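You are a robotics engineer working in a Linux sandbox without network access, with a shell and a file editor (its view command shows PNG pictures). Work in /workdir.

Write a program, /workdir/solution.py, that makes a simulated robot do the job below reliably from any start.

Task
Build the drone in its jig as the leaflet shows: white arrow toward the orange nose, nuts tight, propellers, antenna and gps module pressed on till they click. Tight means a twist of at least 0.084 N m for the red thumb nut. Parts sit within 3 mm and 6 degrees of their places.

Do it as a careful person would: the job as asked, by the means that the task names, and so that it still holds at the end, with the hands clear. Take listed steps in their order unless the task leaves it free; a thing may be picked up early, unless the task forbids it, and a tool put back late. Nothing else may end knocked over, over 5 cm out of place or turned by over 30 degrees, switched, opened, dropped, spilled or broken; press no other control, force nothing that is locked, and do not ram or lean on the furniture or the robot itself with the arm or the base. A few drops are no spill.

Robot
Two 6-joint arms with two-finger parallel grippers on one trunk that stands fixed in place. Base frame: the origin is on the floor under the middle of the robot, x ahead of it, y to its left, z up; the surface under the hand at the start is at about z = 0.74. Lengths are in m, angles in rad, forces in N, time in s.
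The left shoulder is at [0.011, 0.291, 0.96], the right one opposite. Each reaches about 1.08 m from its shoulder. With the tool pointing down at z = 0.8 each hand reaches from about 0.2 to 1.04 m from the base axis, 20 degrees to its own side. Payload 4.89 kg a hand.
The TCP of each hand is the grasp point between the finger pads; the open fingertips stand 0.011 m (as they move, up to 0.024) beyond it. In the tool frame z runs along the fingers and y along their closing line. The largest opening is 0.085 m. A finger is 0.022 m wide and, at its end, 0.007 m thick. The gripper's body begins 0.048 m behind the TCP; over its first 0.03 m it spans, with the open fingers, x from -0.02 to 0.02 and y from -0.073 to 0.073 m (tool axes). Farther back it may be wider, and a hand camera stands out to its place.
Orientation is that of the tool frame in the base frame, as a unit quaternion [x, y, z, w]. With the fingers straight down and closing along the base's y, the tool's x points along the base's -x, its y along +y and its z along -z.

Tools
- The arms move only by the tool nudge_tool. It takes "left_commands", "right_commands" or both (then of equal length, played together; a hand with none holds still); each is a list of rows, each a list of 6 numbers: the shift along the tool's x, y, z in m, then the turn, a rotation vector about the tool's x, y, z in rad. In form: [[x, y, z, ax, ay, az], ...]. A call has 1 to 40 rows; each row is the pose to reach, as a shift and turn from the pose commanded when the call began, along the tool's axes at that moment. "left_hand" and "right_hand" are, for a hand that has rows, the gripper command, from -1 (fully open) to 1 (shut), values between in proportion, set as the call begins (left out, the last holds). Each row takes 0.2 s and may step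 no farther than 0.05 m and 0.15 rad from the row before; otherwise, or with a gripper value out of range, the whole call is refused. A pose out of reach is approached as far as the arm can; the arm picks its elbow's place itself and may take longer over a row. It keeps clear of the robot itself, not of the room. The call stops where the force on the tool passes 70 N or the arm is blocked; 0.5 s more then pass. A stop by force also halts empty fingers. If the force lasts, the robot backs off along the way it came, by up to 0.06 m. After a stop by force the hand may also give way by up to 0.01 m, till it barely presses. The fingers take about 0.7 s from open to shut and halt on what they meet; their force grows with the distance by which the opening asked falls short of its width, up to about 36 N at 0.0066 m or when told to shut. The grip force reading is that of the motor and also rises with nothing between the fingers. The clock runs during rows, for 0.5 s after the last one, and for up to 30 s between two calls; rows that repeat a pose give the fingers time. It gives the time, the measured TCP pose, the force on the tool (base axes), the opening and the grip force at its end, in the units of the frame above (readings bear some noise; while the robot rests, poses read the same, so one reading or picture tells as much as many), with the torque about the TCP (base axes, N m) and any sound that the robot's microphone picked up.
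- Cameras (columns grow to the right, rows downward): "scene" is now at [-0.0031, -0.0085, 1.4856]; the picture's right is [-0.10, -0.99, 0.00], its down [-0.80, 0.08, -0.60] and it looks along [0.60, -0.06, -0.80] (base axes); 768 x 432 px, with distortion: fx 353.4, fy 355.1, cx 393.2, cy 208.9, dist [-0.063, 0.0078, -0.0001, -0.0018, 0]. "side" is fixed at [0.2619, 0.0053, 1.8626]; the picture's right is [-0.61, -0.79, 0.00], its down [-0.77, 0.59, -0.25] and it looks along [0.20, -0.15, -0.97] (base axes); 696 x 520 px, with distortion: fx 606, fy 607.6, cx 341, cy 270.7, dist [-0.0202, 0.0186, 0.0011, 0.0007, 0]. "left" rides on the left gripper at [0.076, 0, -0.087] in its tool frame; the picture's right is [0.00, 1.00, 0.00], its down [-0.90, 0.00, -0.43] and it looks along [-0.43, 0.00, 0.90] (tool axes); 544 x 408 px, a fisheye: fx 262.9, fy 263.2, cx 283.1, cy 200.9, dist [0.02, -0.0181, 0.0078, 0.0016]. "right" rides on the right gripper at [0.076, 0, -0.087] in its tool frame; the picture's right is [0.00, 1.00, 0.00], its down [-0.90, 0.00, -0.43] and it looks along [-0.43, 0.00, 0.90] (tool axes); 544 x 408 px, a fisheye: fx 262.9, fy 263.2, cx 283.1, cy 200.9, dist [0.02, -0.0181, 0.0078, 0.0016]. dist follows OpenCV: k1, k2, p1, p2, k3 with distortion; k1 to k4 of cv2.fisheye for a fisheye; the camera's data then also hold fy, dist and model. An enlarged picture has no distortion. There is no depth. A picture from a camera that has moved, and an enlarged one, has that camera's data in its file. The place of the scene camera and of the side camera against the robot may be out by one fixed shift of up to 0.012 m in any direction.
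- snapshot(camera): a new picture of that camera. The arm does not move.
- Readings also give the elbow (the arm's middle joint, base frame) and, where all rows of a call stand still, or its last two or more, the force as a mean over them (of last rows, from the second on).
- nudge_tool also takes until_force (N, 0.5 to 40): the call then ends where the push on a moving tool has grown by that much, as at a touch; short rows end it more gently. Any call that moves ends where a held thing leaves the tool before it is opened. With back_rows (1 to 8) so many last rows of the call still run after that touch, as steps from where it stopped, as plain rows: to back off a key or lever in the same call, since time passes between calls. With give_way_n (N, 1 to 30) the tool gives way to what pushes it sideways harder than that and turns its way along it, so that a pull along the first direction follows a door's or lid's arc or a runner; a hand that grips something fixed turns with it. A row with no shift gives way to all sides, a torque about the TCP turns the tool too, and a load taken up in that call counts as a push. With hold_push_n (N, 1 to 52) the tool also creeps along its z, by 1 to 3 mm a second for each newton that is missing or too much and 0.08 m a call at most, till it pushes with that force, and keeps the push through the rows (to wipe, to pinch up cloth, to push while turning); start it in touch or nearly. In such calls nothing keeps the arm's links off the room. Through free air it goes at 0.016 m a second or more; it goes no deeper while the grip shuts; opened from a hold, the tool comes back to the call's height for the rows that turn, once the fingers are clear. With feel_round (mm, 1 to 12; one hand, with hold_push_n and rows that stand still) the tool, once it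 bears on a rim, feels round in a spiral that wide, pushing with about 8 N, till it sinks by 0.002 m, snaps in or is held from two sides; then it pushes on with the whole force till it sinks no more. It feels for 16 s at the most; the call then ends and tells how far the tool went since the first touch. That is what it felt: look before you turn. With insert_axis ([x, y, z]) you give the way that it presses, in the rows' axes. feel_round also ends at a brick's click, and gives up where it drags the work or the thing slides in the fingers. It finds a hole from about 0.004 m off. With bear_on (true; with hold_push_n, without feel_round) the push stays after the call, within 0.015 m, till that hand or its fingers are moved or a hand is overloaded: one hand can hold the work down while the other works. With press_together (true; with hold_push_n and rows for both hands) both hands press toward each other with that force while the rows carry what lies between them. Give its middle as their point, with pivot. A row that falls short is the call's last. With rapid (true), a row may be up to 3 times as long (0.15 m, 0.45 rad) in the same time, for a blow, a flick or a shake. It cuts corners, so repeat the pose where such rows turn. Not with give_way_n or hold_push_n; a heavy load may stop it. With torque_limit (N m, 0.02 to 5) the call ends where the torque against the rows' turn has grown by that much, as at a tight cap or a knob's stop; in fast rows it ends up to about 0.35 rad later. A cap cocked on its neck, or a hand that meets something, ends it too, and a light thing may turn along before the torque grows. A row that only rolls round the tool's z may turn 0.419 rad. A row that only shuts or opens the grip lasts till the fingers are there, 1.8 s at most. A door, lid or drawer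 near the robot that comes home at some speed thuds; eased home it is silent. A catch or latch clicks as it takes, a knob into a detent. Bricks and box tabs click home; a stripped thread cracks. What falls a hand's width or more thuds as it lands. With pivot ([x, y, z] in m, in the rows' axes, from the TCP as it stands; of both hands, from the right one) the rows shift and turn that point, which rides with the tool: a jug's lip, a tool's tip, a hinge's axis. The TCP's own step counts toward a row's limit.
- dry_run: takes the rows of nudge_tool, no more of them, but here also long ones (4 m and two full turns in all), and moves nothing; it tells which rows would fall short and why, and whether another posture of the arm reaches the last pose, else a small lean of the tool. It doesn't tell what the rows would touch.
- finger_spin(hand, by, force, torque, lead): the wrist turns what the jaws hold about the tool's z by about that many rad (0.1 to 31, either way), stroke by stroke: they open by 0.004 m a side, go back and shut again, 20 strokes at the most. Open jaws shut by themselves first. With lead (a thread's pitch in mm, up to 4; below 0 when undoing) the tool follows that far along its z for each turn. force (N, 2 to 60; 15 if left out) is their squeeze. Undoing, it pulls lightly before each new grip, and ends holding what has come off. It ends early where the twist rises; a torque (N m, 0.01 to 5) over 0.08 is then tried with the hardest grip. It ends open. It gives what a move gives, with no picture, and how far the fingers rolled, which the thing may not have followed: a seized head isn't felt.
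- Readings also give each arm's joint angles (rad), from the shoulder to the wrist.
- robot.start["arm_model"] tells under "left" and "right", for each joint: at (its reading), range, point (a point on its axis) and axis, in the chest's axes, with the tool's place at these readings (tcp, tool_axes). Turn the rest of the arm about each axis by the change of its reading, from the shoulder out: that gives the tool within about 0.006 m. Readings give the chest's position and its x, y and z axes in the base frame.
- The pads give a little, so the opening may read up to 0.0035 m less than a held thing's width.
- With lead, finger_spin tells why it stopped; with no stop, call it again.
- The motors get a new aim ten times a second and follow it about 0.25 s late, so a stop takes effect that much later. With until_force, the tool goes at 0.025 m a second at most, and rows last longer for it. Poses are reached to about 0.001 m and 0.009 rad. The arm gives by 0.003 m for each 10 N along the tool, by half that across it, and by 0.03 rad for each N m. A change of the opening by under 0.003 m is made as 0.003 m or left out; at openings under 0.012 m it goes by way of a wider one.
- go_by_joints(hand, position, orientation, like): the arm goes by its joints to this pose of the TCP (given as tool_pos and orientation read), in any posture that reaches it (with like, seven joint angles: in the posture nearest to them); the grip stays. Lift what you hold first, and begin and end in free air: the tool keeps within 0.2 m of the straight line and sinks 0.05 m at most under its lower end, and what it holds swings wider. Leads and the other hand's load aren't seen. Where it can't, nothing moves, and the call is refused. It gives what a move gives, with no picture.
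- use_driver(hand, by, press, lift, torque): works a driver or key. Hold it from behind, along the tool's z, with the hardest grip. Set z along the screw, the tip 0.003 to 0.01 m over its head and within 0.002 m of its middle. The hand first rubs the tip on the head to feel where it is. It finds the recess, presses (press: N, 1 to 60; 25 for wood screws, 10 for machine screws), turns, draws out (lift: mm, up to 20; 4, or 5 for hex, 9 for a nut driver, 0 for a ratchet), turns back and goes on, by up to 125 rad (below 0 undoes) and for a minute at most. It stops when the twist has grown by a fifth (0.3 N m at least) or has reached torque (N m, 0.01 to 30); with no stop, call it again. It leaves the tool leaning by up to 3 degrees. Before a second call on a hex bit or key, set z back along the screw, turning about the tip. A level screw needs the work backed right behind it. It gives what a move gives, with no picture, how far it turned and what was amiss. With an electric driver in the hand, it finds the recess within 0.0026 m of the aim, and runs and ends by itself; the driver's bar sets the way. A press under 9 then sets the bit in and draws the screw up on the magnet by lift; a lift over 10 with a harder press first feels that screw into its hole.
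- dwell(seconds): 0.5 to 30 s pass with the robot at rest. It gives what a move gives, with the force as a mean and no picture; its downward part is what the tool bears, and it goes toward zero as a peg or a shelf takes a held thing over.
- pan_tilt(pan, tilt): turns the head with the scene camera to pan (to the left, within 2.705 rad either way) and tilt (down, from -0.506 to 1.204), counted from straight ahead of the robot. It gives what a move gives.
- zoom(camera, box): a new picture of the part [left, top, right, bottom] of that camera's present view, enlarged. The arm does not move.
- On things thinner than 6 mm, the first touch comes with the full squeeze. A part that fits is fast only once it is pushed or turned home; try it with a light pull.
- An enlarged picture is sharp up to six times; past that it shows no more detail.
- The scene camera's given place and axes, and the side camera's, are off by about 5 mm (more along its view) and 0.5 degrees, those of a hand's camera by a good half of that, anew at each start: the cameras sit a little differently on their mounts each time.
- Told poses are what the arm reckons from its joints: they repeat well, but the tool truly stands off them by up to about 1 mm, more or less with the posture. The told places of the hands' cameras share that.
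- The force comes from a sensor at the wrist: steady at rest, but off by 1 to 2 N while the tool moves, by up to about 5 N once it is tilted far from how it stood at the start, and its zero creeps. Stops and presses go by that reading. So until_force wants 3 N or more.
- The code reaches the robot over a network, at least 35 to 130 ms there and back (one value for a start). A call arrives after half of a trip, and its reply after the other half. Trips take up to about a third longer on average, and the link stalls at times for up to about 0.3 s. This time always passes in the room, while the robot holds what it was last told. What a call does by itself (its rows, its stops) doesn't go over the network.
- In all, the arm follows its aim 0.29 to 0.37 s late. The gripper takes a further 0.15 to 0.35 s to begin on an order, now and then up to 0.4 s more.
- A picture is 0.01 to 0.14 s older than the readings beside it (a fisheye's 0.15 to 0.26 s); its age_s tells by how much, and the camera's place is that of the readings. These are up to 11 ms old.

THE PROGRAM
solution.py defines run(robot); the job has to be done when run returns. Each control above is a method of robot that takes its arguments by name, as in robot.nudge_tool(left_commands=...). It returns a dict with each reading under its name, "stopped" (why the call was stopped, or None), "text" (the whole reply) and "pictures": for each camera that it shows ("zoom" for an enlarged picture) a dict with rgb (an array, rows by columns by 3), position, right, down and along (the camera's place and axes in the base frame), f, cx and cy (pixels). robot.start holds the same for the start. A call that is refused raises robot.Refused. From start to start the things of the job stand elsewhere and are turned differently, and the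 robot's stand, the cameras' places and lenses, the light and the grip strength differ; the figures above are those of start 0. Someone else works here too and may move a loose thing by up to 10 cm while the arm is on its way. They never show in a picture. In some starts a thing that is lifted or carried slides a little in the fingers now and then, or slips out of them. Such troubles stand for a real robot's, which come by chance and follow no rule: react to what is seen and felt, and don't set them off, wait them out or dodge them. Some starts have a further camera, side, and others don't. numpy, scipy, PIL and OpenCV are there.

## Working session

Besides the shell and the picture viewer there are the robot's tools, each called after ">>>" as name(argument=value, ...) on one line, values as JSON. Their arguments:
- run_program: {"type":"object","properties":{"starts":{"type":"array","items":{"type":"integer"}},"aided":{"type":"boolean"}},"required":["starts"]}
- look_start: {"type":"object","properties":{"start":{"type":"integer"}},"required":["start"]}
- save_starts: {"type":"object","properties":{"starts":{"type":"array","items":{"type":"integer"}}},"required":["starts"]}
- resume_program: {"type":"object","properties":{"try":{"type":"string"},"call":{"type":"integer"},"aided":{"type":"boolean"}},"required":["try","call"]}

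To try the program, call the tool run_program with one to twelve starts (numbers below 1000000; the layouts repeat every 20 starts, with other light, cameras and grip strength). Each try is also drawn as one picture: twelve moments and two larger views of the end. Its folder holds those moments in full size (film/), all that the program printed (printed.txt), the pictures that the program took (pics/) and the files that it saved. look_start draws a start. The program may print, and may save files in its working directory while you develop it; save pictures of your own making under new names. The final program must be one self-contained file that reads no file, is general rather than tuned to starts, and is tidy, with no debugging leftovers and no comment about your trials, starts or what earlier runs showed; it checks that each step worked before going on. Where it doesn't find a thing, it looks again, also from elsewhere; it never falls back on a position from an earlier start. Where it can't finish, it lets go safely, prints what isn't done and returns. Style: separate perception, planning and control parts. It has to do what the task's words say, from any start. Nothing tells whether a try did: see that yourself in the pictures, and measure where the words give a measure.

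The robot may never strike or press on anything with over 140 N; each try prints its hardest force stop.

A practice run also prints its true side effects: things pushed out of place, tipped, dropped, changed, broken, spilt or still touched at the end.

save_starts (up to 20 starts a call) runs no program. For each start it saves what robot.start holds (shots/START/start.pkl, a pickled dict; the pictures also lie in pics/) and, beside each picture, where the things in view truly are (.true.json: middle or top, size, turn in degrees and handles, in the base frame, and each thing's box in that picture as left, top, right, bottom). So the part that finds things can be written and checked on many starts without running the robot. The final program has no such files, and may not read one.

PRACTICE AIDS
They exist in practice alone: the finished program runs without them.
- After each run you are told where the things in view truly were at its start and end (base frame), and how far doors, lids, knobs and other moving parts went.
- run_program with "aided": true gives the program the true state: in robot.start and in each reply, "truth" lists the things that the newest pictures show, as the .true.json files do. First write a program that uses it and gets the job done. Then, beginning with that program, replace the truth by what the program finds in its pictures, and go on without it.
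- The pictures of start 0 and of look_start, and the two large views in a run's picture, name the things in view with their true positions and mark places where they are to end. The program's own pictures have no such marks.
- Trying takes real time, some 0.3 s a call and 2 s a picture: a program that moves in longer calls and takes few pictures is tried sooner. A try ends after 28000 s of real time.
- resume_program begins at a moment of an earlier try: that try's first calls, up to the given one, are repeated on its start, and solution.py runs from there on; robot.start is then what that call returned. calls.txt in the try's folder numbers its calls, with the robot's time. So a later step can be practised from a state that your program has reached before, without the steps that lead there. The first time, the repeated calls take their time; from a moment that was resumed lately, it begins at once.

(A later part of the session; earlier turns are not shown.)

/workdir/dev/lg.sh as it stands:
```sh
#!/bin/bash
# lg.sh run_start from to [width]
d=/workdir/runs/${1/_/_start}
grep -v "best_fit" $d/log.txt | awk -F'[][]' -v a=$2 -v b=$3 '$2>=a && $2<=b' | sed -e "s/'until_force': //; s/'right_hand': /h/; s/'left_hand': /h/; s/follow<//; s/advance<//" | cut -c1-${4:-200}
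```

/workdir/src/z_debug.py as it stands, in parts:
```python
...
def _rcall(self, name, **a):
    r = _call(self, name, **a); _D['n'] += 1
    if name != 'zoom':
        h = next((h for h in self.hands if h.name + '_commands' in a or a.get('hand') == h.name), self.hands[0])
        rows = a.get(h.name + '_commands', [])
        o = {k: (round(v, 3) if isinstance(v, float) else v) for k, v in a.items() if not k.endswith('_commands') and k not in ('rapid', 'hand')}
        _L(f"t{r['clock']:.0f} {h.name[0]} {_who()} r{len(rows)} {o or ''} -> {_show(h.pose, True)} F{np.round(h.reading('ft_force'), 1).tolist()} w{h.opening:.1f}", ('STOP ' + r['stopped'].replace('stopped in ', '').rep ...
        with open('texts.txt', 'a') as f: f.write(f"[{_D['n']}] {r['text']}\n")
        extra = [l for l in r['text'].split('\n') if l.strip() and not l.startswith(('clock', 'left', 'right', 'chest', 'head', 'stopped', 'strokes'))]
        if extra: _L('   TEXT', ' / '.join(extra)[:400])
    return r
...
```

```bash
cd /workdir/dev && K=0.6 C=4 python3 fv.py 018_36 330p 331p 340p 344p 018_34 386p 389p 018_37 685p 688p; grep -E "^\[(38[0-9]|39[01])\]" ../runs/018_start34/log.txt | grep -v " fit " | cut -c1-170 | tail -12; grep -E "^\[(68[0-9]|690)\]" ../runs/018_start37/log.txt | grep -v " fit " | cut -c1-170 | tail -12
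```

```text
[380] t629 l follow<hover r7 {'left_hand': -1.0} -> (855.9,277.8,1089.8 y-179.8 l7.0) F[-0.6, 0.3, 0.2] w85.1 
[382] === thumb nut right at (752.3,-44.4,750.9 y-30.0 l0.6) cost 21.7 cpu 100 real 1735
[383] t634 l follow<hover r5  -> (716.5,409.2,1050.6 y179.8 l6.9) F[-0.9, 0.1, 0.2] w85.1 
[384] t636 r follow<hover r8  -> (785.1,-53.2,874.3 y165.4 l0.3) F[0.6, -0.2, -0.2] w85.1 
[386] t638 r follow<hover r3  -> (740.5,-87.6,869.2 y164.9 l0.3) F[0.8, -0.1, -0.4] w85.1 
[388] t641 r follow<travel r5 {'right_hand': 0.454} -> (752.1,-44.8,810.1 y179.8 l0.3) F[0.7, -1.0, 0.2] w23.7 
[390] t642 r follow<take r3  -> (752.6,-44.8,800.2 y-179.7 l0.3) F[0.9, 0.0, -0.1] w23.7 
[391] t644 r advance<take r5 {'until_force': 6} -> (752.4,-44.9,791.3 y-179.7 l0.3) F[1.4, -0.6, 0.6] w23.7 STOP row 4 (right hand): touch
[391] MISHAP the fingers met something on their way to the thumb nut
[391] PRINT Trying again: the fingers met something on their way to the thumb nut.
[680] t1203 l follow<hover r7 {'left_hand': -1.0} -> (693.9,180.0,1090.4 y-179.9 l7.0) F[0.5, -0.1, 1.0] w84.8 
[682] === thumb nut left at (642.4,-98.5,750.9 y165.0 l0.8) cost 62.4 cpu 316 real 2865
[683] t1207 l follow<hover r8  -> (675.0,-107.6,877.6 y164.9 l0.2) F[0.6, 0.1, 0.6] w84.8 
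[685] t1208 l follow<hover r3  -> (654.5,-55.0,869.1 y164.9 l0.2) F[0.1, 0.1, 1.2] w84.8 
[687] t1212 l follow<travel r5 {'left_hand': 0.454} -> (642.5,-97.5,830.2 y164.9 l0.3) F[0.4, 0.9, 0.6] w23.7 
[689] t1213 l follow<take r3  -> (642.4,-98.5,819.3 y164.9 l0.3) F[0.3, 0.3, 0.5] w23.7 
[690] t1214 l advance<take r9 {'until_force': 6} -> (642.2,-98.4,817.0 y165.1 l0.5) F[0.1, 0.6, 1.7] w23.7 STOP row 3 (left hand): touch
[690] MISHAP the fingers met something on their way to the thumb nut
[690] PRINT Trying again: the fingers met something on their way to the thumb nut.
```

View /tmp/a.png

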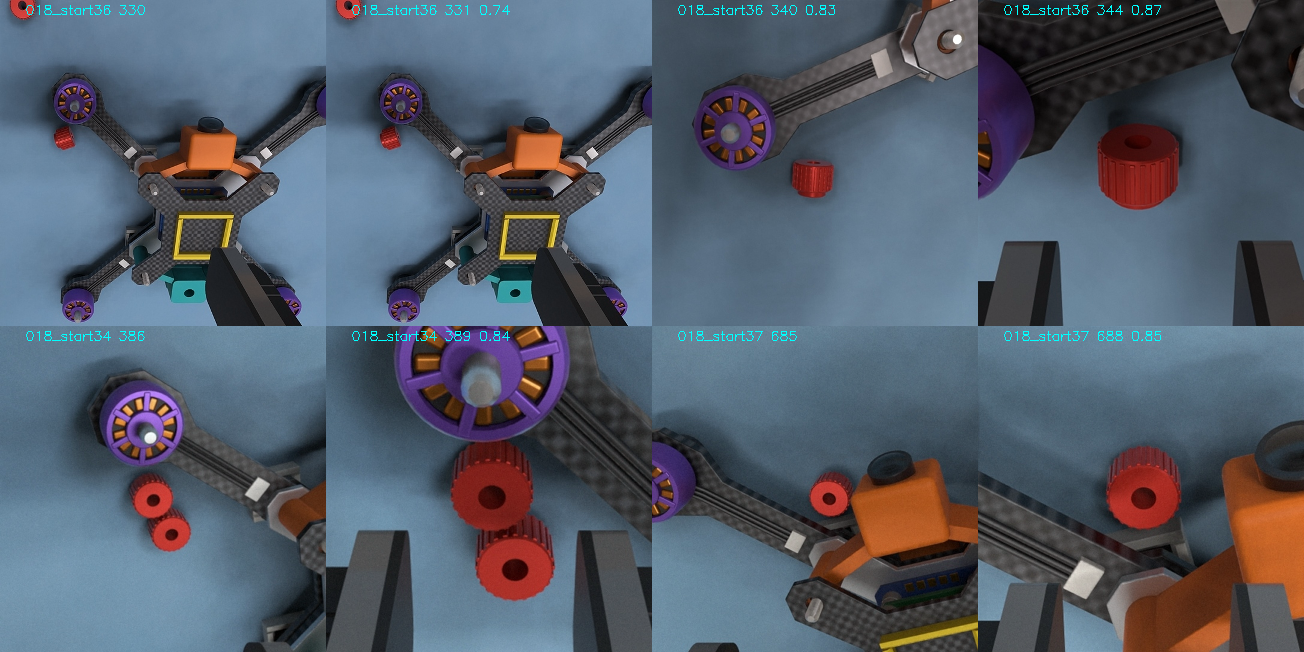

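```bash
cd /workdir && dev/lg.sh 018_35 228 300 170 | grep -v "hover r" | head -70
```

```text
[228] t426 r set_fingers<take r1 {h1.0} -> (861.3,-101.3,777.3 y179.9 l0.3) F[0.0, 0.1, 0.7] w46.0 
[228]    TEXT stops so far: 1, the hardest at 70 N
[229] t428 r lift r5 {12} -> (861.1,-101.3,801.6 y179.9 l0.3) F[0.4, -0.3, 0.2] w46.0 
[229]    TEXT stops so far: 1, the hardest at 70 N
[229]    plan right mount at [0.0, 0.0, -4.5] side 180 lean 0.0 lift 1.5 cost 6.4 item (861.2,-100.8,758.3 y-0.1 l0.1)
[230] t431 r travel r12  -> (758.9,58.3,832.2 y-100.6 l0.2) F[0.4, -0.4, 0.6] w46.0 
[230]    TEXT stops so far: 1, the hardest at 70 N
[230]    DROP clamp plate row 10/13 at (759.0,58.2,813.2 y79.4 l0.2)
[231] t432 r travel<line_up r4 {h-0.294} -> (745.2,79.5,828.6 y-90.3 l0.1) F[0.1, 0.2, 1.0] w54.7 
[231]    TEXT stops so far: 1, the hardest at 70 N
[232] t434 r set_fingers<travel r1 {h1.0} -> (748.1,81.5,836.5 y-90.3 l1.3) F[4.9, 6.6, 13.5] w0.0 
[232]    TEXT stops so far: 1, the hardest at 70 N
[232] MISHAP the clamp plate has slipped out of the fingers
[232] PRINT Trying again: the clamp plate has slipped out of the fingers.
[233] t435 r free_hands r3  -> (745.1,79.0,863.6 y-90.3 l0.3) F[0.4, -0.1, 1.0] w0.0 STOP row 3 (right hand): the held thing left the tool
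[233]    TEXT stops so far: 1, the hardest at 70 N
[233] MISHAP the right hand was stopped: stopped in row 3 (right hand): the held thing left the tool; the commanded pose is now the measured one
[233] PRINT Trying again: the right hand was stopped: stopped in row 3 (right hand): the held thing left the tool; the commanded pose is now the measured one.
[234] t436 r free_hands r3  -> (744.8,78.6,898.5 y-90.3 l0.3) F[0.2, 0.1, 0.8] w0.0 
[234]    TEXT stops so far: 1, the hardest at 70 N
[235]    TEXT stops so far: 1, the hardest at 70 N
[236]    TEXT stops so far: 1, the hardest at 70 N
[238]    TEXT stops so far: 1, the hardest at 70 N
[240]    TEXT stops so far: 1, the hardest at 70 N
[243]    TEXT stops so far: 1, the hardest at 70 N
[244]    TEXT stops so far: 1, the hardest at 70 N
[246] === clamp plate left at (730.2,81.8,800.9 y-169.8 l148.3) cost 53.5 cpu 128 real 1134
[247]    TEXT stops so far: 1, the hardest at 70 N
[248]    TEXT stops so far: 1, the hardest at 70 N
[250]    TEXT stops so far: 1, the hardest at 70 N
[252] t469 l travel r8 {h0.388} -> (770.8,154.7,840.5 y29.0 l65.9) F[-0.1, 0.0, 0.2] w26.2 
[252]    TEXT stops so far: 1, the hardest at 70 N
[254] t471 l take r3  -> (766.0,147.2,836.6 y29.0 l65.9) F[0.7, 0.8, -0.1] w26.2 
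[254]    TEXT stops so far: 1, the hardest at 70 N
[255] t472 l take r4 {6} -> (758.5,131.8,828.4 y29.0 l65.9) F[0.6, 0.4, 0.6] w26.2 
[255]    TEXT stops so far: 1, the hardest at 70 N
[256] t474 l set_fingers<take r1 {h1.0} -> (758.6,131.8,828.5 y29.0 l65.9) F[0.7, 0.8, 0.5] w16.7 
[256]    TEXT stops so far: 1, the hardest at 70 N
[257] t476 l lift r5 {12} -> (758.6,132.0,853.1 y28.8 l65.8) F[0.6, 0.3, -2.4] w16.7 
[257]    TEXT stops so far: 1, the hardest at 70 N
[257]    plan left ASIDE at [-26.9, 26.9, 0.7] side -45 lean -1.5 lift 0.0 cost 52.5 item (731.4,82.3,801.6 y-169.4 l148.3)
[258] t480 l travel r16  -> (755.6,287.2,870.2 y-179.5 l13.0) F[0.0, -3.2, -0.5] w17.1 
[258]    TEXT stops so far: 1, the hardest at 70 N
[259] t482 l travel r15  -> (756.7,362.0,852.6 y-115.4 l35.5) F[-0.4, -1.4, 0.1] w0.0 STOP row 7 (left hand): the held thing left the tool
[259]    TEXT stops so far: 1, the hardest at 70 N
[259] MISHAP the clamp plate has slipped out of the fingers
[259] PRINT Trying again: the clamp plate has slipped out of the fingers.
[260] t483 l free_hands r3  -> (768.7,378.2,881.2 y-115.5 l35.5) F[0.1, -0.2, -0.1] w0.0 
[260]    TEXT stops so far: 1, the hardest at 70 N
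[261]    TEXT stops so far: 1, the hardest at 70 N
[263]    TEXT stops so far: 1, the hardest at 70 N
[265]    TEXT stops so far: 1, the hardest at 70 N
[268]    TEXT stops so far: 1, the hardest at 70 N
[269]    TEXT stops so far: 1, the hardest at 70 N
[271] === clamp plate left at (768.1,343.8,801.9 y69.9 l32.1) cost 7.1 cpu 139 real 1264
[272]    TEXT stops so far: 1, the hardest at 70 N
[273]    TEXT stops so far: 1, the hardest at 70 N
[275]    TEXT stops so far: 1, the hardest at 70 N
[277] t513 l travel r6 {h-0.311} -> (786.1,349.1,835.0 y-110.1 l32.3) F[0.2, -0.5, 0.0] w55.9 
[277]    TEXT stops so far: 1, the hardest at 70 N
[279] t514 l take r3  -> (781.7,349.0,826.6 y-110.3 l31.8) F[0.7, 0.0, 0.0] w55.9 
[279]    TEXT stops so far: 1, the hardest at 70 N
[280] t515 l take r2 {6} -> (776.5,346.6,819.2 y-110.3 l31.8) F[-0.1, -0.3, -0.4] w55.9 
[280]    TEXT stops so far: 1, the hardest at 70 N
[281] t517 l set_fingers<take r1 {h1.0} -> (776.7,346.8,819.3 y-110.3 l31.8) F[0.2, -0.3, -0.2] w46.0 
[281]    TEXT stops so far: 1, the hardest at 70 N
[282] t519 l lift r5 {12} -> (777.7,346.8,843.1 y-110.3 l31.8) F[-0.3, -0.9, -3.1] w46.0 
[282]    TEXT stops so far: 1, the hardest at 70 N
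[282]    plan left mount at [0.0, 0.0, -4.5] side 180 lean 0.0 lift 3.0 cost 6.7 item (768.8,343.6,802.1 y69.9 l32.0)
[283] t522 l travel r13  -> (747.8,98.6,833.8 y100.8 l2.4) F[0.4, -1.1, -0.7] w46.0 
```

```bash
cd /workdir && grep -n "70 N\|passed" runs/018_start35/log.txt | cut -c1-250; dev/lg.sh 018_29 192 272 170 | grep -v "hover r" | head -60
```

```text
85:[71] t120 l set_fingers<take r1 {'left_hand': 1.0} -> (607.2,261.5,787.0 y148.6 l0.9) F[-1.3, 0.5, 4.1] w14.1 STOP row 1 (left hand): the force on the tool passed its limit at 70 N (the readings are from after the stop)
86:[71]    TEXT stops so far: 1, the hardest at 70 N
88:[72]    TEXT stops so far: 1, the hardest at 70 N
91:[73]    TEXT stops so far: 1, the hardest at 70 N
95:[76]    TEXT stops so far: 1, the hardest at 70 N
99:[79]    TEXT stops so far: 1, the hardest at 70 N
101:[80]    TEXT stops so far: 1, the hardest at 70 N
103:[81]    TEXT stops so far: 1, the hardest at 70 N
105:[82]    TEXT stops so far: 1, the hardest at 70 N
108:[83]    TEXT stops so far: 1, the hardest at 70 N
110:[84]    TEXT stops so far: 1, the hardest at 70 N
114:[86]    TEXT stops so far: 1, the hardest at 70 N
119:[88]    TEXT stops so far: 1, the hardest at 70 N
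124:[90]    TEXT stops so far: 1, the hardest at 70 N
126:[91]    TEXT stops so far: 1, the hardest at 70 N
128:[92]    TEXT stops so far: 1, the hardest at 70 N
130:[93]    TEXT stops so far: 1, the hardest at 70 N
133:[94]    TEXT stops so far: 1, the hardest at 70 N
136:[95]    TEXT stops so far: 1, the hardest at 70 N
138:[96]    TEXT stops so far: 1, the hardest at 70 N
142:[97]    TEXT stops so far: 1, the hardest at 70 N
144:[98]    TEXT stops so far: 1, the hardest at 70 N
146:[100]    TEXT stops so far: 1, the hardest at 70 N
193:[102]    TEXT stops so far: 1, the hardest at 70 N
195:[105]    TEXT stops so far: 1, the hardest at 70 N
197:[106]    TEXT stops so far: 1, the hardest at 70 N
200:[109]    TEXT stops so far: 1, the hardest at 70 N
207:[111]    TEXT stops so far: 1, the hardest at 70 N
251:[113]    TEXT stops so far: 1, the hardest at 70 N
258:[115]    TEXT stops so far: 1, the hardest at 70 N
260:[116]    TEXT stops so far: 1, the hardest at 70 N
262:[117]    TEXT stops so far: 1, the hardest at 70 N
264:[118]    TEXT stops so far: 1, the hardest at 70 N
267:[119]    TEXT stops so far: 1, the hardest at 70 N
270:[120]    TEXT stops so far: 1, the hardest at 70 N
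272:[121]    TEXT stops so far: 1, the hardest at 70 N
276:[122]    TEXT stops so far: 1, the hardest at 70 N
278:[123]    TEXT stops so far: 1, the hardest at 70 N
280:[124]    TEXT stops so far: 1, the hardest at 70 N
282:[126]    TEXT stops so far: 1, the hardest at 70 N
323:[128]    TEXT stops so far: 1, the hardest at 70 N
325:[131]    TEXT stops so far: 1, the hardest at 70 N
327:[132]    TEXT stops so far: 1, the hardest at 70 N
330:[135]    TEXT stops so far: 1, the hardest at 70 N
334:[137]    TEXT stops so far: 1, the hardest at 70 N
362:[139]    TEXT stops so far: 1, the hardest at 70 N
364:[140]    TEXT stops so far: 1, the hardest at 70 N
369:[142]    TEXT stops so far: 1, the hardest at 70 N
371:[143]    TEXT stops so far: 1, the hardest at 70 N
373:[144]    TEXT stops so far: 1, the hardest at 70 N
375:[145]    TEXT stops so far: 1, the hardest at 70 N
378:[146]    TEXT stops so far: 1, the hardest at 70 N
380:[147]    TEXT stops so far: 1, the hardest at 70 N
382:[148]    TEXT stops so far: 1, the hardest at 70 N
384:[149]    TEXT stops so far: 1, the hardest at 70 N
387:[150]    TEXT stops so far: 1, the hardest at 70 N
392:[152]    TEXT stops so far: 1, the hardest at 70 N
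423:[154]    TEXT stops so far: 1, the hardest at 70 N
428:[156]    TEXT stops so far: 1, the hardest at 70 N
430:[157]    TEXT stops so far: 1, the hardest at 70 N
432:[158]    TEXT stops so far: 1, the hardest at 70 N
434:[159]    TEXT stops so far: 1, the hardest at 70 N
437:[160]    TEXT stops so far: 1, the hardest at 70 N
441:[163]    TEXT stops so far: 1, the hardest at 70 N
445:[166]    TEXT stops so far: 1, the hardest at 70 N
447:[167]    TEXT stops so far: 1, the hardest at 70 N
449:[168]    TEXT stops so far: 1, the hardest at 70 N
452:[169]    TEXT stops so far: 1, the hardest at 70 N
454:[170]    TEXT stops so far: 1, the hardest at 70 N
458:[172]    TEXT stops so far: 1, the hardest at 70 N
461:[174]    TEXT stops so far: 1, the hardest at 70 N
464:[176]    TEXT stops so far: 1, the hardest at 70 N
466:[177]    TEXT stops so far: 1, the hardest at 70 N
468:[178]    TEXT stops so far: 1, the hardest at 70 N
470:[179]    TEXT stops so far: 1, the hardest at 70 N
473:[180]    TEXT stops so far: 1, the hardest at 70 N
475:[181]    TEXT stops so far: 1, the hardest at 70 N
477:[182]    TEXT stops so far: 1, the hardest at 70 N
479:[183]    TEXT stops so far: 1, the hardest at 70 N
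482:[184]    TEXT stops so far: 1, the hardest at 70 N
485:[186]    TEXT stops so far: 1, the hardest at 70 N
488:[188]    TEXT stops so far: 1, the hardest at 70 N
490:[189]    TEXT stops so far: 1, the hardest at 70 N
492:[190]    TEXT stops so far: 1, the hardest at 70 N
494:[191]    TEXT stops so far: 1, the hardest at 70 N
497:[192]    TEXT stops so far: 1, the hardest at 70 N
499:[193]    TEXT stops so far: 1, the hardest at 70 N
501:[194]    TEXT stops so far: 1, the hardest at 70 N
503:[195]    TEXT stops so far: 1, the hardest at 70 N
506:[196]    TEXT stops so far: 1, the hardest at 70 N
508:[197]    TEXT stops so far: 1, the hardest at 70 N
513:[199]    TEXT stops so far: 1, the hardest at 70 N
548:[201]    TEXT stops so far: 1, the hardest at 70 N
555:[203]    TEXT stops so far: 1, the hardest at 70 N
557:[204]    TEXT stops so far: 1, the hardest at 70 N
559:[205]    TEXT stops so far: 1, the hardest at 70 N
561:[206]    TEXT stops so far: 1, the hardest at 70 N
563:[207]    TEXT stops so far: 1, the hardest at 70 N
566:[208]    TEXT stops so far: 1, the hardest at 70 N
568:[209]    TEXT stops so far: 1, the hardest at 70 N
572:[212]    TEXT stops so far: 1, the hardest at 70 N
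576:[215]    TEXT stops so far: 1, the hardest at 70 N
578:[216]    TEXT stops so far: 1, the hardest at 70 N
580:[217]    TEXT stops so far: 1, the hardest at 70 N
583:[218]    TEXT stops so far: 1, the hardest at 70 N
585:[219]    TEXT stops so far: 1, the hardest at 70 N
589:[221]    TEXT stops so far: 1, the hardest at 70 N
591:[222]    TEXT stops so far: 1, the hardest at 70 N
594:[224]    TEXT stops so far: 1, the hardest at 70 N
597:[226]    TEXT stops so far: 1, the hardest at 70 N
599:[227]    TEXT stops so far: 1, the hardest at 70 N
601:[228]    TEXT stops so far: 1, the hardest at 70 N
603:[229]    TEXT stops so far: 1, the hardest at 70 N
606:[230]    TEXT stops so far: 1, the hardest at 70 N
609:[231]    TEXT stops so far: 1, the hardest at 70 N
611:[232]    TEXT stops so far: 1, the hardest at 70 N
615:[233]    TEXT stops so far: 1, the hardest at 70 N
619:[234]    TEXT stops so far: 1, the hardest at 70 N
621:[235]    TEXT stops so far: 1, the hardest at 70 N
623:[236]    TEXT stops so far: 1, the hardest at 70 N
625:[238]    TEXT stops so far: 1, the hardest at 70 N
652:[240]    TEXT stops so far: 1, the hardest at 70 N
654:[243]    TEXT stops so far: 1, the hardest at 70 N
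656:[244]    TEXT stops so far: 1, the hardest at 70 N
659:[247]    TEXT stops so far: 1, the hardest at 70 N
661:[248]    TEXT stops so far: 1, the hardest at 70 N
665:[250]    TEXT stops so far: 1, the hardest at 70 N
690:[252]    TEXT stops so far: 1, the hardest at 70 N
694:[254]    TEXT stops so far: 1, the hardest at 70 N
696:[255]    TEXT stops so far: 1, the hardest at 70 N
698:[256]    TEXT stops so far: 1, the hardest at 70 N
700:[257]    TEXT stops so far: 1, the hardest at 70 N
703:[258]    TEXT stops so far: 1, the hardest at 70 N
705:[259]    TEXT stops so far: 1, the hardest at 70 N
709:[260]    TEXT stops so far: 1, the hardest at 70 N
711:[261]    TEXT stops so far: 1, the hardest at 70 N
713:[263]    TEXT stops so far: 1, the hardest at 70 N
738:[265]    TEXT stops so far: 1, the hardest at 70 N
740:[268]    TEXT stops so far: 1, the hardest at 70 N
742:[269]    TEXT stops so far: 1, the hardest at 70 N
745:[272]    TEXT stops so far: 1, the hardest at 70 N
747:[273]    TEXT stops so far: 1, the hardest at 70 N
750:[275]    TEXT stops so far: 1, the hardest at 70 N
769:[277]    TEXT stops so far: 1, the hardest at 70 N
774:[279]    TEXT stops so far: 1, the hardest at 70 N
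776:[280]    TEXT stops so far: 1, the hardest at 70 N
778:[281]    TEXT stops so far: 1, the hardest at 70 N
780:[282]    TEXT stops so far: 1, the hardest at 70 N
783:[283]    TEXT stops so far: 1, the hardest at 70 N
785:[284]    TEXT stops so far: 1, the hardest at 70 N
789:[287]    TEXT stops so far: 1, the hardest at 70 N
793:[290]    TEXT stops so far: 1, the hardest at 70 N
795:[291]    TEXT stops so far: 1, the hardest at 70 N
797:[292]    TEXT stops so far: 1, the hardest at 70 N
800:[293]    TEXT stops so far: 1, the hardest at 70 N
802:[294]    TEXT stops so far: 1, the hardest at 70 N
807:[296]    TEXT stops so far: 1, the hardest at 70 N
809:[297]    TEXT stops so far: 1, the hardest at 70 N
811:[299]    TEXT stops so far: 1, the hardest at 70 N
828:[301]    TEXT stops so far: 1, the hardest at 70 N
830:[304]    TEXT stops so far: 1, the hardest at 70 N
832:[305]    TEXT stops so far: 1, the hardest at 70 N
835:[308]    TEXT stops so far: 1, the hardest at 70 N
837:[309]    TEXT stops so far: 1, the hardest at 70 N
840:[311]    TEXT stops so far: 1, the hardest at 70 N
859:[313]    TEXT stops so far: 1, the hardest at 70 N
862:[315]    TEXT stops so far: 1, the hardest at 70 N
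864:[316]    TEXT stops so far: 1, the hardest at 70 N
866:[317]    TEXT stops so far: 1, the hardest at 70 N
869:[318]    TEXT stops so far: 1, the hardest at 70 N
872:[319]    TEXT stops so far: 1, the hardest at 70 N
874:[320]    TEXT stops so far: 1, the hardest at 70 N
879:[322]    TEXT stops so far: 1, the hardest at 70 N
881:[323]    TEXT stops so far: 1, the hardest at 70 N
883:[325]    TEXT stops so far: 1, the hardest at 70 N
896:[327]    TEXT stops so far: 1, the hardest at 70 N
898:[330]    TEXT stops so far: 1, the hardest at 70 N
900:[331]    TEXT stops so far: 1, the hardest at 70 N
903:[334]    TEXT stops so far: 1, the hardest at 70 N
905:[335]    TEXT stops so far: 1, the hardest at 70 N
908:[337]    TEXT stops so far: 1, the hardest at 70 N
923:[339]    TEXT stops so far: 1, the hardest at 70 N
926:[341]    TEXT stops so far: 1, the hardest at 70 N
928:[342]    TEXT stops so far: 1, the hardest at 70 N
930:[343]    TEXT stops so far: 1, the hardest at 70 N
932:[344]    TEXT stops so far: 1, the hardest at 70 N
935:[345]    TEXT stops so far: 1, the hardest at 70 N
939:[348]    TEXT stops so far: 1, the hardest at 70 N
941:[349]    TEXT stops so far: 1, the hardest at 70 N
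943:[350]    TEXT stops so far: 1, the hardest at 70 N
945:[351]    TEXT stops so far: 1, the hardest at 70 N
948:[352]    TEXT stops so far: 1, the hardest at 70 N
950:[353]    TEXT stops so far: 1, the hardest at 70 N
955:[355]    TEXT stops so far: 1, the hardest at 70 N
957:[356]    TEXT stops so far: 1, the hardest at 70 N
959:[358]    TEXT stops so far: 1, the hardest at 70 N
972:[360]    TEXT stops so far: 1, the hardest at 70 N
974:[363]    TEXT stops so far: 1, the hardest at 70 N
976:[364]    TEXT stops so far: 1, the hardest at 70 N
979:[367]    TEXT stops so far: 1, the hardest at 70 N
981:[368]    TEXT stops so far: 1, the hardest at 70 N
986:[370]    TEXT stops so far: 1, the hardest at 70 N
999:[372]    TEXT stops so far: 1, the hardest at 70 N
1002:[374]    TEXT stops so far: 1, the hardest at 70 N
1004:[375]    TEXT stops so far: 1, the hardest at 70 N
1006:[376]    TEXT stops so far: 1, the hardest at 70 N
1009:[377]    TEXT stops so far: 1, the hardest at 70 N
1012:[378]    TEXT stops so far: 1, the hardest at 70 N
1014:[379]    TEXT stops so far: 1, the hardest at 70 N
1019:[381]    TEXT stops so far: 1, the hardest at 70 N
1021:[382]    TEXT stops so far: 1, the hardest at 70 N
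1023:[384]    TEXT stops so far: 1, the hardest at 70 N
1038:[386]    TEXT stops so far: 1, the hardest at 70 N
1040:[389]    TEXT stops so far: 1, the hardest at 70 N
1042:[390]    TEXT stops so far: 1, the hardest at 70 N
1045:[393]    TEXT stops so far: 1, the hardest at 70 N
1047:[394]    TEXT stops so far: 1, the hardest at 70 N
1051:[396]    TEXT stops so far: 1, the hardest at 70 N
1066:[398]    TEXT stops so far: 1, the hardest at 70 N
1070:[400]    TEXT stops so far: 1, the hardest at 70 N
1072:[401]    TEXT stops so far: 1, the hardest at 70 N
1074:[402]    TEXT stops so far: 1, the hardest at 70 N
1076:[403]    TEXT stops so far: 1, the hardest at 70 N
1078:[404]    TEXT stops so far: 1, the hardest at 70 N
1081:[405]    TEXT stops so far: 1, the hardest at 70 N
1083:[406]    TEXT stops so far: 1, the hardest at 70 N
1085:[407]    TEXT stops so far: 1, the hardest at 70 N
1087:[408]    TEXT stops so far: 1, the hardest at 70 N
1089:[409]    TEXT stops so far: 1, the hardest at 70 N
1092:[410]    TEXT stops so far: 1, the hardest at 70 N
1094:[411]    TEXT stops so far: 1, the hardest at 70 N
1096:[413]    TEXT stops so far: 1, the hardest at 70 N
1110:[415]    TEXT stops so far: 1, the hardest at 70 N
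1113:[417]    TEXT stops so far: 1, the hardest at 70 N
1115:[418]    TEXT stops so far: 1, the hardest at 70 N
1117:[419]    TEXT stops so far: 1, the hardest at 70 N
1119:[420]    TEXT stops so far: 1, the hardest at 70 N
1123:[421]    TEXT stops so far: 1, the hardest at 70 N
1125:[422]    TEXT stops so far: 1, the hardest at 70 N
1127:[425]    TEXT stops so far: 1, the hardest at 70 N
1129:[426]    TEXT stops so far: 1, the hardest at 70 N
1132:[429]    TEXT stops so far: 1, the hardest at 70 N
1134:[430]    TEXT stops so far: 1, the hardest at 70 N
1137:[432]    TEXT stops so far: 1, the hardest at 70 N
1150:[434]    TEXT stops so far: 1, the hardest at 70 N
1153:[436]    TEXT stops so far: 1, the hardest at 70 N
1155:[437]    TEXT stops so far: 1, the hardest at 70 N
1157:[438]    TEXT stops so far: 1, the hardest at 70 N
1159:[439]    TEXT stops so far: 1, the hardest at 70 N
1161:[440]    TEXT stops so far: 1, the hardest at 70 N
1164:[441]    TEXT stops so far: 1, the hardest at 70 N
1168:[444]    TEXT stops so far: 1, the hardest at 70 N
1172:[447]    TEXT stops so far: 1, the hardest at 70 N
1174:[448]    TEXT stops so far: 1, the hardest at 70 N
1176:[449]    TEXT stops so far: 1, the hardest at 70 N
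1178:[450]    TEXT stops so far: 1, the hardest at 70 N
1180:[451]    TEXT stops so far: 1, the hardest at 70 N
1183:[452]    TEXT stops so far: 1, the hardest at 70 N
1185:[453]    TEXT stops so far: 1, the hardest at 70 N
1190:[455]    TEXT stops so far: 1, the hardest at 70 N
1192:[456]    TEXT stops so far: 1, the hardest at 70 N
1194:[458]    TEXT stops so far: 1, the hardest at 70 N
1209:[460]    TEXT stops so far: 1, the hardest at 70 N
1211:[463]    TEXT stops so far: 1, the hardest at 70 N
1213:[464]    TEXT stops so far: 1, the hardest at 70 N
1216:[467]    TEXT stops so far: 1, the hardest at 70 N
1218:[468]    TEXT stops so far: 1, the hardest at 70 N
1221:[470]    TEXT stops so far: 1, the hardest at 70 N
1234:[472]    TEXT stops so far: 1, the hardest at 70 N
< truncated lines 270-308 >
...31]    TEXT stops so far: 1, the hardest at 70 N
1385:[532]    TEXT stops so far: 1, the hardest at 70 N
1387:[533]    TEXT stops so far: 1, the hardest at 70 N
1389:[535]    TEXT stops so far: 1, the hardest at 70 N
1410:[537]    TEXT stops so far: 1, the hardest at 70 N
1412:[540]    TEXT stops so far: 1, the hardest at 70 N
1414:[541]    TEXT stops so far: 1, the hardest at 70 N
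1417:[544]    TEXT stops so far: 1, the hardest at 70 N
1419:[545]    TEXT stops so far: 1, the hardest at 70 N
1422:[547]    TEXT stops so far: 1, the hardest at 70 N
1440:[549]    TEXT stops so far: 1, the hardest at 70 N
1443:[551]    TEXT stops so far: 1, the hardest at 70 N
1445:[552]    TEXT stops so far: 1, the hardest at 70 N
1447:[553]    TEXT stops so far: 1, the hardest at 70 N
1450:[554]    TEXT stops so far: 1, the hardest at 70 N
1453:[555]    TEXT stops so far: 1, the hardest at 70 N
1455:[556]    TEXT stops so far: 1, the hardest at 70 N
1459:[558]    TEXT stops so far: 1, the hardest at 70 N
1464:[560]    TEXT stops so far: 1, the hardest at 70 N
1495:[562]    TEXT stops so far: 1, the hardest at 70 N
1497:[563]    TEXT stops so far: 1, the hardest at 70 N
1499:[566]    TEXT stops so far: 1, the hardest at 70 N
1501:[567]    TEXT stops so far: 1, the hardest at 70 N
1504:[570]    TEXT stops so far: 1, the hardest at 70 N
1506:[571]    TEXT stops so far: 1, the hardest at 70 N
1511:[573]    TEXT stops so far: 1, the hardest at 70 N
1542:[575]    TEXT stops so far: 1, the hardest at 70 N
1544:[576]    TEXT stops so far: 1, the hardest at 70 N
1546:[579]    TEXT stops so far: 1, the hardest at 70 N
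1548:[580]    TEXT stops so far: 1, the hardest at 70 N
1551:[583]    TEXT stops so far: 1, the hardest at 70 N
1554:[585]    TEXT stops so far: 1, the hardest at 70 N
1557:[587]    TEXT stops so far: 1, the hardest at 70 N
1559:[588]    TEXT stops so far: 1, the hardest at 70 N
1561:[589]    TEXT stops so far: 1, the hardest at 70 N
1563:[590]    TEXT stops so far: 1, the hardest at 70 N
1566:[591]    TEXT stops so far: 1, the hardest at 70 N
1570:[594]    TEXT stops so far: 1, the hardest at 70 N
1572:[595]    TEXT stops so far: 1, the hardest at 70 N
1574:[596]    TEXT stops so far: 1, the hardest at 70 N
1577:[597]    TEXT stops so far: 1, the hardest at 70 N
1579:[598]    TEXT stops so far: 1, the hardest at 70 N
1584:[600]    TEXT stops so far: 1, the hardest at 70 N
1586:[601]    TEXT stops so far: 1, the hardest at 70 N
1588:[602]    TEXT stops so far: 1, the hardest at 70 N
1590:[604]    TEXT stops so far: 1, the hardest at 70 N
1608:[606]    TEXT stops so far: 1, the hardest at 70 N
1610:[609]    TEXT stops so far: 1, the hardest at 70 N
1612:[610]    TEXT stops so far: 1, the hardest at 70 N
1615:[613]    TEXT stops so far: 1, the hardest at 70 N
1620:[615]    TEXT stops so far: 1, the hardest at 70 N
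1642:[617]    TEXT stops so far: 1, the hardest at 70 N
1649:[619]    TEXT stops so far: 1, the hardest at 70 N
1651:[620]    TEXT stops so far: 1, the hardest at 70 N
1653:[621]    TEXT stops so far: 1, the hardest at 70 N
1655:[623]    TEXT stops so far: 1, the hardest at 70 N
1679:[625]    TEXT stops so far: 1, the hardest at 70 N
1681:[628]    TEXT stops so far: 1, the hardest at 70 N
1683:[629]    TEXT stops so far: 1, the hardest at 70 N
1686:[632]    TEXT stops so far: 1, the hardest at 70 N
1690:[634]    TEXT stops so far: 1, the hardest at 70 N
1713:[636]    TEXT stops so far: 1, the hardest at 70 N
1717:[638]    TEXT stops so far: 1, the hardest at 70 N
1719:[639]    TEXT stops so far: 1, the hardest at 70 N
1721:[640]    TEXT stops so far: 1, the hardest at 70 N
1723:[641]    TEXT stops so far: 1, the hardest at 70 N
1726:[642]    TEXT stops so far: 1, the hardest at 70 N
1728:[643]    TEXT stops so far: 1, the hardest at 70 N
1730:[644]    TEXT stops so far: 1, the hardest at 70 N
1732:[645]    TEXT stops so far: 1, the hardest at 70 N
1735:[646]    TEXT stops so far: 1, the hardest at 70 N
1737:[647]    TEXT stops so far: 1, the hardest at 70 N
1742:[649]    TEXT stops so far: 1, the hardest at 70 N
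1749:[651]    TEXT stops so far: 1, the hardest at 70 N
1751:[652]    TEXT stops so far: 1, the hardest at 70 N
1753:[655]    TEXT stops so far: 1, the hardest at 70 N
1755:[656]    TEXT stops so far: 1, the hardest at 70 N
1758:[659]    TEXT stops so far: 1, the hardest at 70 N
1760:[660]    TEXT stops so far: 1, the hardest at 70 N
1763:[662]    TEXT stops so far: 1, the hardest at 70 N
1790:[664]    TEXT stops so far: 1, the hardest at 70 N
1792:[665]    TEXT stops so far: 1, the hardest at 70 N
1796:[667]    TEXT stops so far: 1, the hardest at 70 N
1798:[668]    TEXT stops so far: 1, the hardest at 70 N
1800:[669]    TEXT stops so far: 1, the hardest at 70 N
1802:[670]    TEXT stops so far: 1, the hardest at 70 N
1805:[671]    TEXT stops so far: 1, the hardest at 70 N
1807:[672]    TEXT stops so far: 1, the hardest at 70 N
1809:[673]    TEXT stops so far: 1, the hardest at 70 N
1811:[674]    TEXT stops so far: 1, the hardest at 70 N
1814:[675]    TEXT stops so far: 1, the hardest at 70 N
1816:[676]    TEXT stops so far: 1, the hardest at 70 N
1820:[678]    TEXT stops so far: 1, the hardest at 70 N
1826:[680]    TEXT stops so far: 1, the hardest at 70 N
1828:[681]    TEXT stops so far: 1, the hardest at 70 N
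1830:[684]    TEXT stops so far: 1, the hardest at 70 N
1832:[685]    TEXT stops so far: 1, the hardest at 70 N
1835:[688]    TEXT stops so far: 1, the hardest at 70 N
1837:[689]    TEXT stops so far: 1, the hardest at 70 N
1839:[690]    TEXT stops so far: 1, the hardest at 70 N
1841:[692]    TEXT stops so far: 1, the hardest at 70 N
1845:[694]    TEXT stops so far: 1, the hardest at 70 N
1847:[695]    TEXT stops so far: 1, the hardest at 70 N
1849:[696]    TEXT stops so far: 1, the hardest at 70 N
1851:[699]    TEXT stops so far: 1, the hardest at 70 N
1853:[700]    TEXT stops so far: 1, the hardest at 70 N
1856:[703]    TEXT stops so far: 1, the hardest at 70 N
1858:[704]    TEXT stops so far: 1, the hardest at 70 N
1861:[706]    TEXT stops so far: 1, the hardest at 70 N
1879:[708]    TEXT stops so far: 1, the hardest at 70 N
1882:[710]    TEXT stops so far: 1, the hardest at 70 N
1884:[711]    TEXT stops so far: 1, the hardest at 70 N
1886:[712]    TEXT stops so far: 1, the hardest at 70 N
1888:[713]    TEXT stops so far: 1, the hardest at 70 N
1891:[714]    TEXT stops so far: 1, the hardest at 70 N
1895:[715]    TEXT stops so far: 1, the hardest at 70 N
1897:[716]    TEXT stops so far: 1, the hardest at 70 N
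1899:[718]    TEXT stops so far: 1, the hardest at 70 N
1921:[720]    TEXT stops so far: 1, the hardest at 70 N
1923:[723]    TEXT stops so far: 1, the hardest at 70 N
1925:[724]    TEXT stops so far: 1, the hardest at 70 N
1928:[727]    TEXT stops so far: 1, the hardest at 70 N
1932:[729]    TEXT stops so far: 1, the hardest at 70 N
1936:[731]    TEXT stops so far: 1, the hardest at 70 N
1940:[733]    TEXT stops so far: 1, the hardest at 70 N
1942:[734]    TEXT stops so far: 1, the hardest at 70 N
1944:[735]    TEXT stops so far: 1, the hardest at 70 N
1946:[736]    TEXT stops so far: 1, the hardest at 70 N
1949:[737]    TEXT stops so far: 1, the hardest at 70 N
1951:[738]    TEXT stops so far: 1, the hardest at 70 N
1953:[739]    TEXT stops so far: 1, the hardest at 70 N
1955:[740]    TEXT stops so far: 1, the hardest at 70 N
1957:[741]    TEXT stops so far: 1, the hardest at 70 N
1960:[742]    TEXT stops so far: 1, the hardest at 70 N
1962:[743]    TEXT stops so far: 1, the hardest at 70 N
1964:[745]    TEXT stops so far: 1, the hardest at 70 N
1968:[747]    TEXT stops so far: 1, the hardest at 70 N
1970:[748]    TEXT stops so far: 1, the hardest at 70 N
1972:[751]    TEXT stops so far: 1, the hardest at 70 N
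1974:[752]    TEXT stops so far: 1, the hardest at 70 N
1977:[755]    TEXT stops so far: 1, the hardest at 70 N
1981:[757]    TEXT stops so far: 1, the hardest at 70 N
1985:[759]    TEXT stops so far: 1, the hardest at 70 N
1987:[760]    TEXT stops so far: 1, the hardest at 70 N
1989:[763]    TEXT stops so far: 1, the hardest at 70 N
1991:[764]    TEXT stops so far: 1, the hardest at 70 N
1994:[767]    TEXT stops so far: 1, the hardest at 70 N
1997:[769]    TEXT stops so far: 1, the hardest at 70 N
2013:[771]    TEXT stops so far: 1, the hardest at 70 N
2016:[773]    TEXT stops so far: 1, the hardest at 70 N
2018:[774]    TEXT stops so far: 1, the hardest at 70 N
2020:[775]    TEXT stops so far: 1, the hardest at 70 N
2022:[776]    TEXT stops so far: 1, the hardest at 70 N
2025:[777]    TEXT stops so far: 1, the hardest at 70 N
2028:[778]    TEXT stops so far: 1, the hardest at 70 N
2030:[779]    TEXT stops so far: 1, the hardest at 70 N
2034:[780]    TEXT stops so far: 1, the hardest at 70 N
2036:[781]    TEXT stops so far: 1, the hardest at 70 N
2038:[782]    TEXT stops so far: 1, the hardest at 70 N
2040:[784]    TEXT stops so far: 1, the hardest at 70 N
2043:[786]    TEXT stops so far: 1, the hardest at 70 N
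2045:[789]    TEXT stops so far: 1, the hardest at 70 N
2047:[790]    TEXT stops so far: 1, the hardest at 70 N
2050:[793]    TEXT stops so far: 1, the hardest at 70 N
2053:[795]    TEXT stops so far: 1, the hardest at 70 N
2069:[797]    TEXT stops so far: 1, the hardest at 70 N
2072:[799]    TEXT stops so far: 1, the hardest at 70 N
2074:[800]    TEXT stops so far: 1, the hardest at 70 N
2076:[801]    TEXT stops so far: 1, the hardest at 70 N
2078:[802]    TEXT stops so far: 1, the hardest at 70 N
2080:[803]    TEXT stops so far: 1, the hardest at 70 N
2084:[804]    TEXT stops so far: 1, the hardest at 70 N
2086:[805]    TEXT stops so far: 1, the hardest at 70 N
2088:[806]    TEXT stops so far: 1, the hardest at 70 N
2090:[808]    TEXT stops so far: 1, the hardest at 70 N
2110:[810]    TEXT stops so far: 1, the hardest at 70 N
2112:[813]    TEXT stops so far: 1, the hardest at 70 N
2114:[814]    TEXT stops so far: 1, the hardest at 70 N
2117:[817]    TEXT stops so far: 1, the hardest at 70 N
2120:[819]    TEXT stops so far: 1, the hardest at 70 N
2138:[821]    TEXT stops so far: 1, the hardest at 70 N
2141:[823]    TEXT stops so far: 1, the hardest at 70 N
2143:[824]    TEXT stops so far: 1, the hardest at 70 N
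2145:[825]    TEXT stops so far: 1, the hardest at 70 N
2147:[826]    TEXT stops so far: 1, the hardest at 70 N
2150:[827]    TEXT stops so far: 1, the hardest at 70 N
2154:[830]    TEXT stops so far: 1, the hardest at 70 N
2156:[831]    TEXT stops so far: 1, the hardest at 70 N
2158:[832]    TEXT stops so far: 1, the hardest at 70 N
2160:[833]    TEXT stops so far: 1, the hardest at 70 N
2163:[834]    TEXT stops so far: 1, the hardest at 70 N
2165:[835]    TEXT stops so far: 1, the hardest at 70 N
2170:[837]    TEXT stops so far: 1, the hardest at 70 N
2172:[838]    TEXT stops so far: 1, the hardest at 70 N
2174:[839]    TEXT stops so far: 1, the hardest at 70 N
2176:[841]    TEXT stops so far: 1, the hardest at 70 N
2200:[843]    TEXT stops so far: 1, the hardest at 70 N
2202:[846]    TEXT stops so far: 1, the hardest at 70 N
2204:[847]    TEXT stops so far: 1, the hardest at 70 N
2207:[850]    TEXT stops so far: 1, the hardest at 70 N
2209:[851]    TEXT stops so far: 1, the hardest at 70 N
2214:[853]    TEXT stops so far: 1, the hardest at 70 N
2242:[855]    TEXT stops so far: 1, the hardest at 70 N
2244:[856]    TEXT stops so far: 1, the hardest at 70 N
[192] t360 r lift r5 {12} -> (909.3,-150.2,799.2 y-179.7 l0.4) F[-0.1, 0.5, -0.6] w46.1 
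[192]    plan right mount at [0.0, 0.0, -4.5] side 180 lean 0.0 lift 0.0 cost 4.6 item (910.0,-150.5,758.4 y0.2 l0.1)
[193] t362 r travel r11  -> (821.9,-11.7,832.5 y-111.0 l0.2) F[0.5, -0.7, 0.3] w46.1 
[193]    DROP clamp plate row 9/13 at (822.1,-11.3,815.6 y69.0 l0.2)
[194] t364 r travel<line_up r4 {h-0.296} -> (794.4,29.4,826.1 y-89.6 l0.2) F[0.6, 0.0, 1.3] w55.4 
[195] t366 r set_fingers<travel r1 {h1.0} -> (791.8,28.8,830.6 y-89.3 l1.2) F[-6.9, -3.3, 9.9] w8.6 
[196] t367 r set_fingers<travel r1 {h1.0} -> (791.8,28.7,830.7 y-89.3 l1.2) F[-7.2, -3.8, 10.1] w8.6 
[196]    DROP failed
[197] t372 r travel r22  -> (797.3,30.3,829.1 y-90.1 l1.6) F[0.8, -0.6, 12.9] w2.5 
[197] MISHAP the clamp plate has slipped out of the fingers
[197] PRINT Trying again: the clamp plate has slipped out of the fingers.
[198] t373 r free_hands r3  -> (796.7,29.7,856.5 y-90.4 l1.1) F[0.9, 0.3, -0.4] w2.5 
[208]    TEXT heard: thud, thud, thud
[210] === clamp plate right at (897.8,-126.5,783.5 y-74.6 l39.4) cost 6.3 cpu 100 real 1034
[214] MISHAP the clamp plate isn't where it was seen
[214] PRINT Trying again: the clamp plate isn't where it was seen.
[215] t408 r free_hands r3  -> (854.5,-139.6,933.8 y105.3 l0.2) F[0.6, 0.5, 0.2] w85.0 
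[222] === clamp plate right at (1021.1,-80.3,788.8 y-39.2 l135.0) cost 50.2 cpu 121 real 1098
[228] t445 r travel r7 {h0.388} -> (979.6,-161.0,815.2 y-171.5 l46.1) F[-0.5, 0.2, 0.2] w25.6 
[230] t447 r take r3  -> (977.6,-137.5,815.1 y-173.3 l38.4) F[-0.6, -0.1, 0.7] w25.6 
[231] t448 r take r4 {6} -> (982.6,-127.8,799.8 y-173.3 l38.4) F[-0.3, -0.5, 0.7] w25.6 
[232] t450 r set_fingers<take r1 {h1.0} -> (982.5,-127.9,799.7 y-173.3 l38.4) F[0.0, 0.0, 0.6] w0.0 
[233] t451 r set_fingers<take r1 {h0.388} -> (982.5,-127.9,799.7 y-173.3 l38.4) F[0.0, -0.4, 0.2] w25.9 
[233] MISHAP the fingers missed the clamp plate
[233] PRINT Trying again: the fingers missed the clamp plate.
[234] t453 r free_hands r3  -> (973.3,-147.0,827.5 y-173.3 l38.4) F[-0.7, 0.5, -0.1] w25.9 
[241] === clamp plate right at (1019.1,-4.4,759.0 y62.9 l0.0) cost 27.8 cpu 138 real 1197
[247] t484 r travel r10 {h0.388} -> (983.6,-60.0,861.0 y-146.7 l20.4) F[0.1, -0.3, 0.6] w25.6 
[247] MISHAP nudge_tool was refused: row 1 steps farther than a row can; nothing moved
[247] PRINT Trying again: nudge_tool was refused: row 1 steps farther than a row can; nothing moved.
[248] t486 r free_hands r3  -> (975.1,-68.3,894.0 y-146.7 l20.5) F[-0.3, 0.0, 0.0] w25.6 
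[255] === clamp plate right at (1017.5,18.7,759.0 y65.7 l0.0) cost 28.4 cpu 149 real 1263
[262] t519 l travel r9 {h0.388} -> (918.2,83.7,862.3 y34.1 l29.2) F[-0.6, -0.4, 0.0] w25.6 
[263] t521 l travel r6 {h0.388} -> (965.0,14.3,811.0 y1.8 l37.7) F[0.2, -0.5, -0.1] w25.6 
[265] t523 l take r3  -> (964.2,18.3,809.3 y1.2 l37.0) F[0.3, -0.7, -0.2] w25.6 
[266] t525 l take r4 {6} -> (974.9,20.4,793.9 y1.2 l37.0) F[0.4, -0.5, 0.5] w25.6 
[267] t526 l set_fingers<take r1 {h1.0} -> (974.8,20.4,793.8 y1.2 l37.0) F[0.4, -0.6, 0.2] w0.0 
[268] t528 l set_fingers<take r1 {h0.388} -> (974.8,20.4,793.8 y1.2 l37.0) F[0.1, -0.5, 0.2] w25.9 
[268] MISHAP the fingers missed the clamp plate
[268] PRINT Trying again: the fingers missed the clamp plate.
[269] t529 l free_hands r3  -> (954.1,15.9,821.6 y1.2 l37.0) F[0.8, -0.8, 0.1] w25.9 
[270] MISHAP nudge_tool was refused: row 1 steps farther than a row can; nothing moved
[270] PRINT Trying again: nudge_tool was refused: row 1 steps farther than a row can; nothing moved.
```

```bash
cd /workdir && sed -i "s/'stopped', 'strokes'))\]/'stopped', 'strokes', 'stops so far'))]/" src/z_debug.py && for f in runs/018_start*/log.txt; do sed -i '/TEXT stops so far: 1, the hardest at 70 N$/d' $f; done; dev/lg.sh 018_35 26 35 170 | head -16; dev/lg.sh 018_35 62 73 170 | head -20; cd dev; K=0.6 C=4 python3 fv.py 018_35 28 31 65 68
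```

```text
[26] t50 r hover r11  -> (662.2,-304.1,1046.0 y179.9 l7.2) F[-0.2, -0.1, 0.4] w85.1 
[27] t52 l hover r6  -> (637.9,245.1,887.3 y151.5 l0.3) F[0.6, 0.0, 0.1] w85.1 
[29] t54 l travel r5 {h0.44} -> (617.9,254.3,830.0 y149.0 l1.6) F[0.4, -0.3, 0.2] w23.6 
[31] t56 l take r3  -> (617.1,256.2,819.7 y148.5 l1.3) F[0.6, -0.2, -0.4] w23.6 
[32] t58 l take r8 {6} -> (616.6,256.3,783.9 y148.5 l1.4) F[0.4, -0.7, 0.7] w23.6 
[33] t60 l set_fingers<take r1 {h1.0} -> (616.8,256.7,784.1 y149.7 l1.4) F[0.7, -0.8, 0.5] w22.0 
[34] t61 l set_fingers<take r1 {h0.44} -> (616.8,256.7,784.1 y148.7 l1.3) F[0.3, -1.1, 1.0] w23.6 
[34] MISHAP the fingers missed the motor arm
[34] PRINT Trying again: the fingers missed the motor arm.
[35] t62 l free_hands r3  -> (617.0,256.0,818.9 y148.7 l1.4) F[-0.2, -0.4, 0.3] w23.9 
[62] t107 l let_go r3  -> (689.6,132.8,840.8 y-45.0 l1.1) F[0.1, -1.1, 1.0] w22.8 
[63]    fit locate_seated<mount motor arm v[63] (714.4,111.2,763.3 y134.8 l0.5) s0.79 d(-0.11 -0.15 0.52 | 0.3 0.4 0.2)
[63] === motor arm left at (590.0,270.2,755.3 y-28.6 l8.0) cost 2.9 cpu 31 real 280
[64] t111 l hover r11  -> (642.8,233.0,873.9 y167.5 l0.1) F[0.7, -0.3, -0.3] w22.8 
[65] t112 l hover r3  -> (637.6,244.1,875.4 y151.8 l0.1) F[0.3, -0.8, 0.7] w22.8 
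[67] t115 l travel r5 {h0.44} -> (609.3,261.7,830.1 y149.1 l1.9) F[0.3, -0.6, 0.2] w22.8 
[69] t116 l take r3  -> (606.3,261.6,820.2 y148.6 l0.8) F[0.2, -0.5, 0.1] w22.8 
[70] t118 l take r8 {6} -> (607.5,261.4,784.8 y148.6 l0.9) F[-0.3, -0.6, 0.2] w22.8 
[71] t120 l set_fingers<take r1 {h1.0} -> (607.2,261.5,787.0 y148.6 l0.9) F[-1.3, 0.5, 4.1] w14.1 STOP row 1 (left hand): the force on the tool passed its limit at 70 N (
[72] t121 l lift r5 {12} -> (607.4,261.4,810.6 y148.6 l0.8) F[-0.2, -0.4, -0.2] w14.1 
[72]    plan left mount at [20.0, 0.0, -3.0] side 180 lean 0.0 lift 0.0 cost 2.4 item (589.6,272.5,763.5 y-31.2 l0.8)
[73] t125 l travel r16  -> (791.6,125.5,832.7 y-135.4 l0.2) F[-0.1, -0.5, 0.1] w14.1 
```

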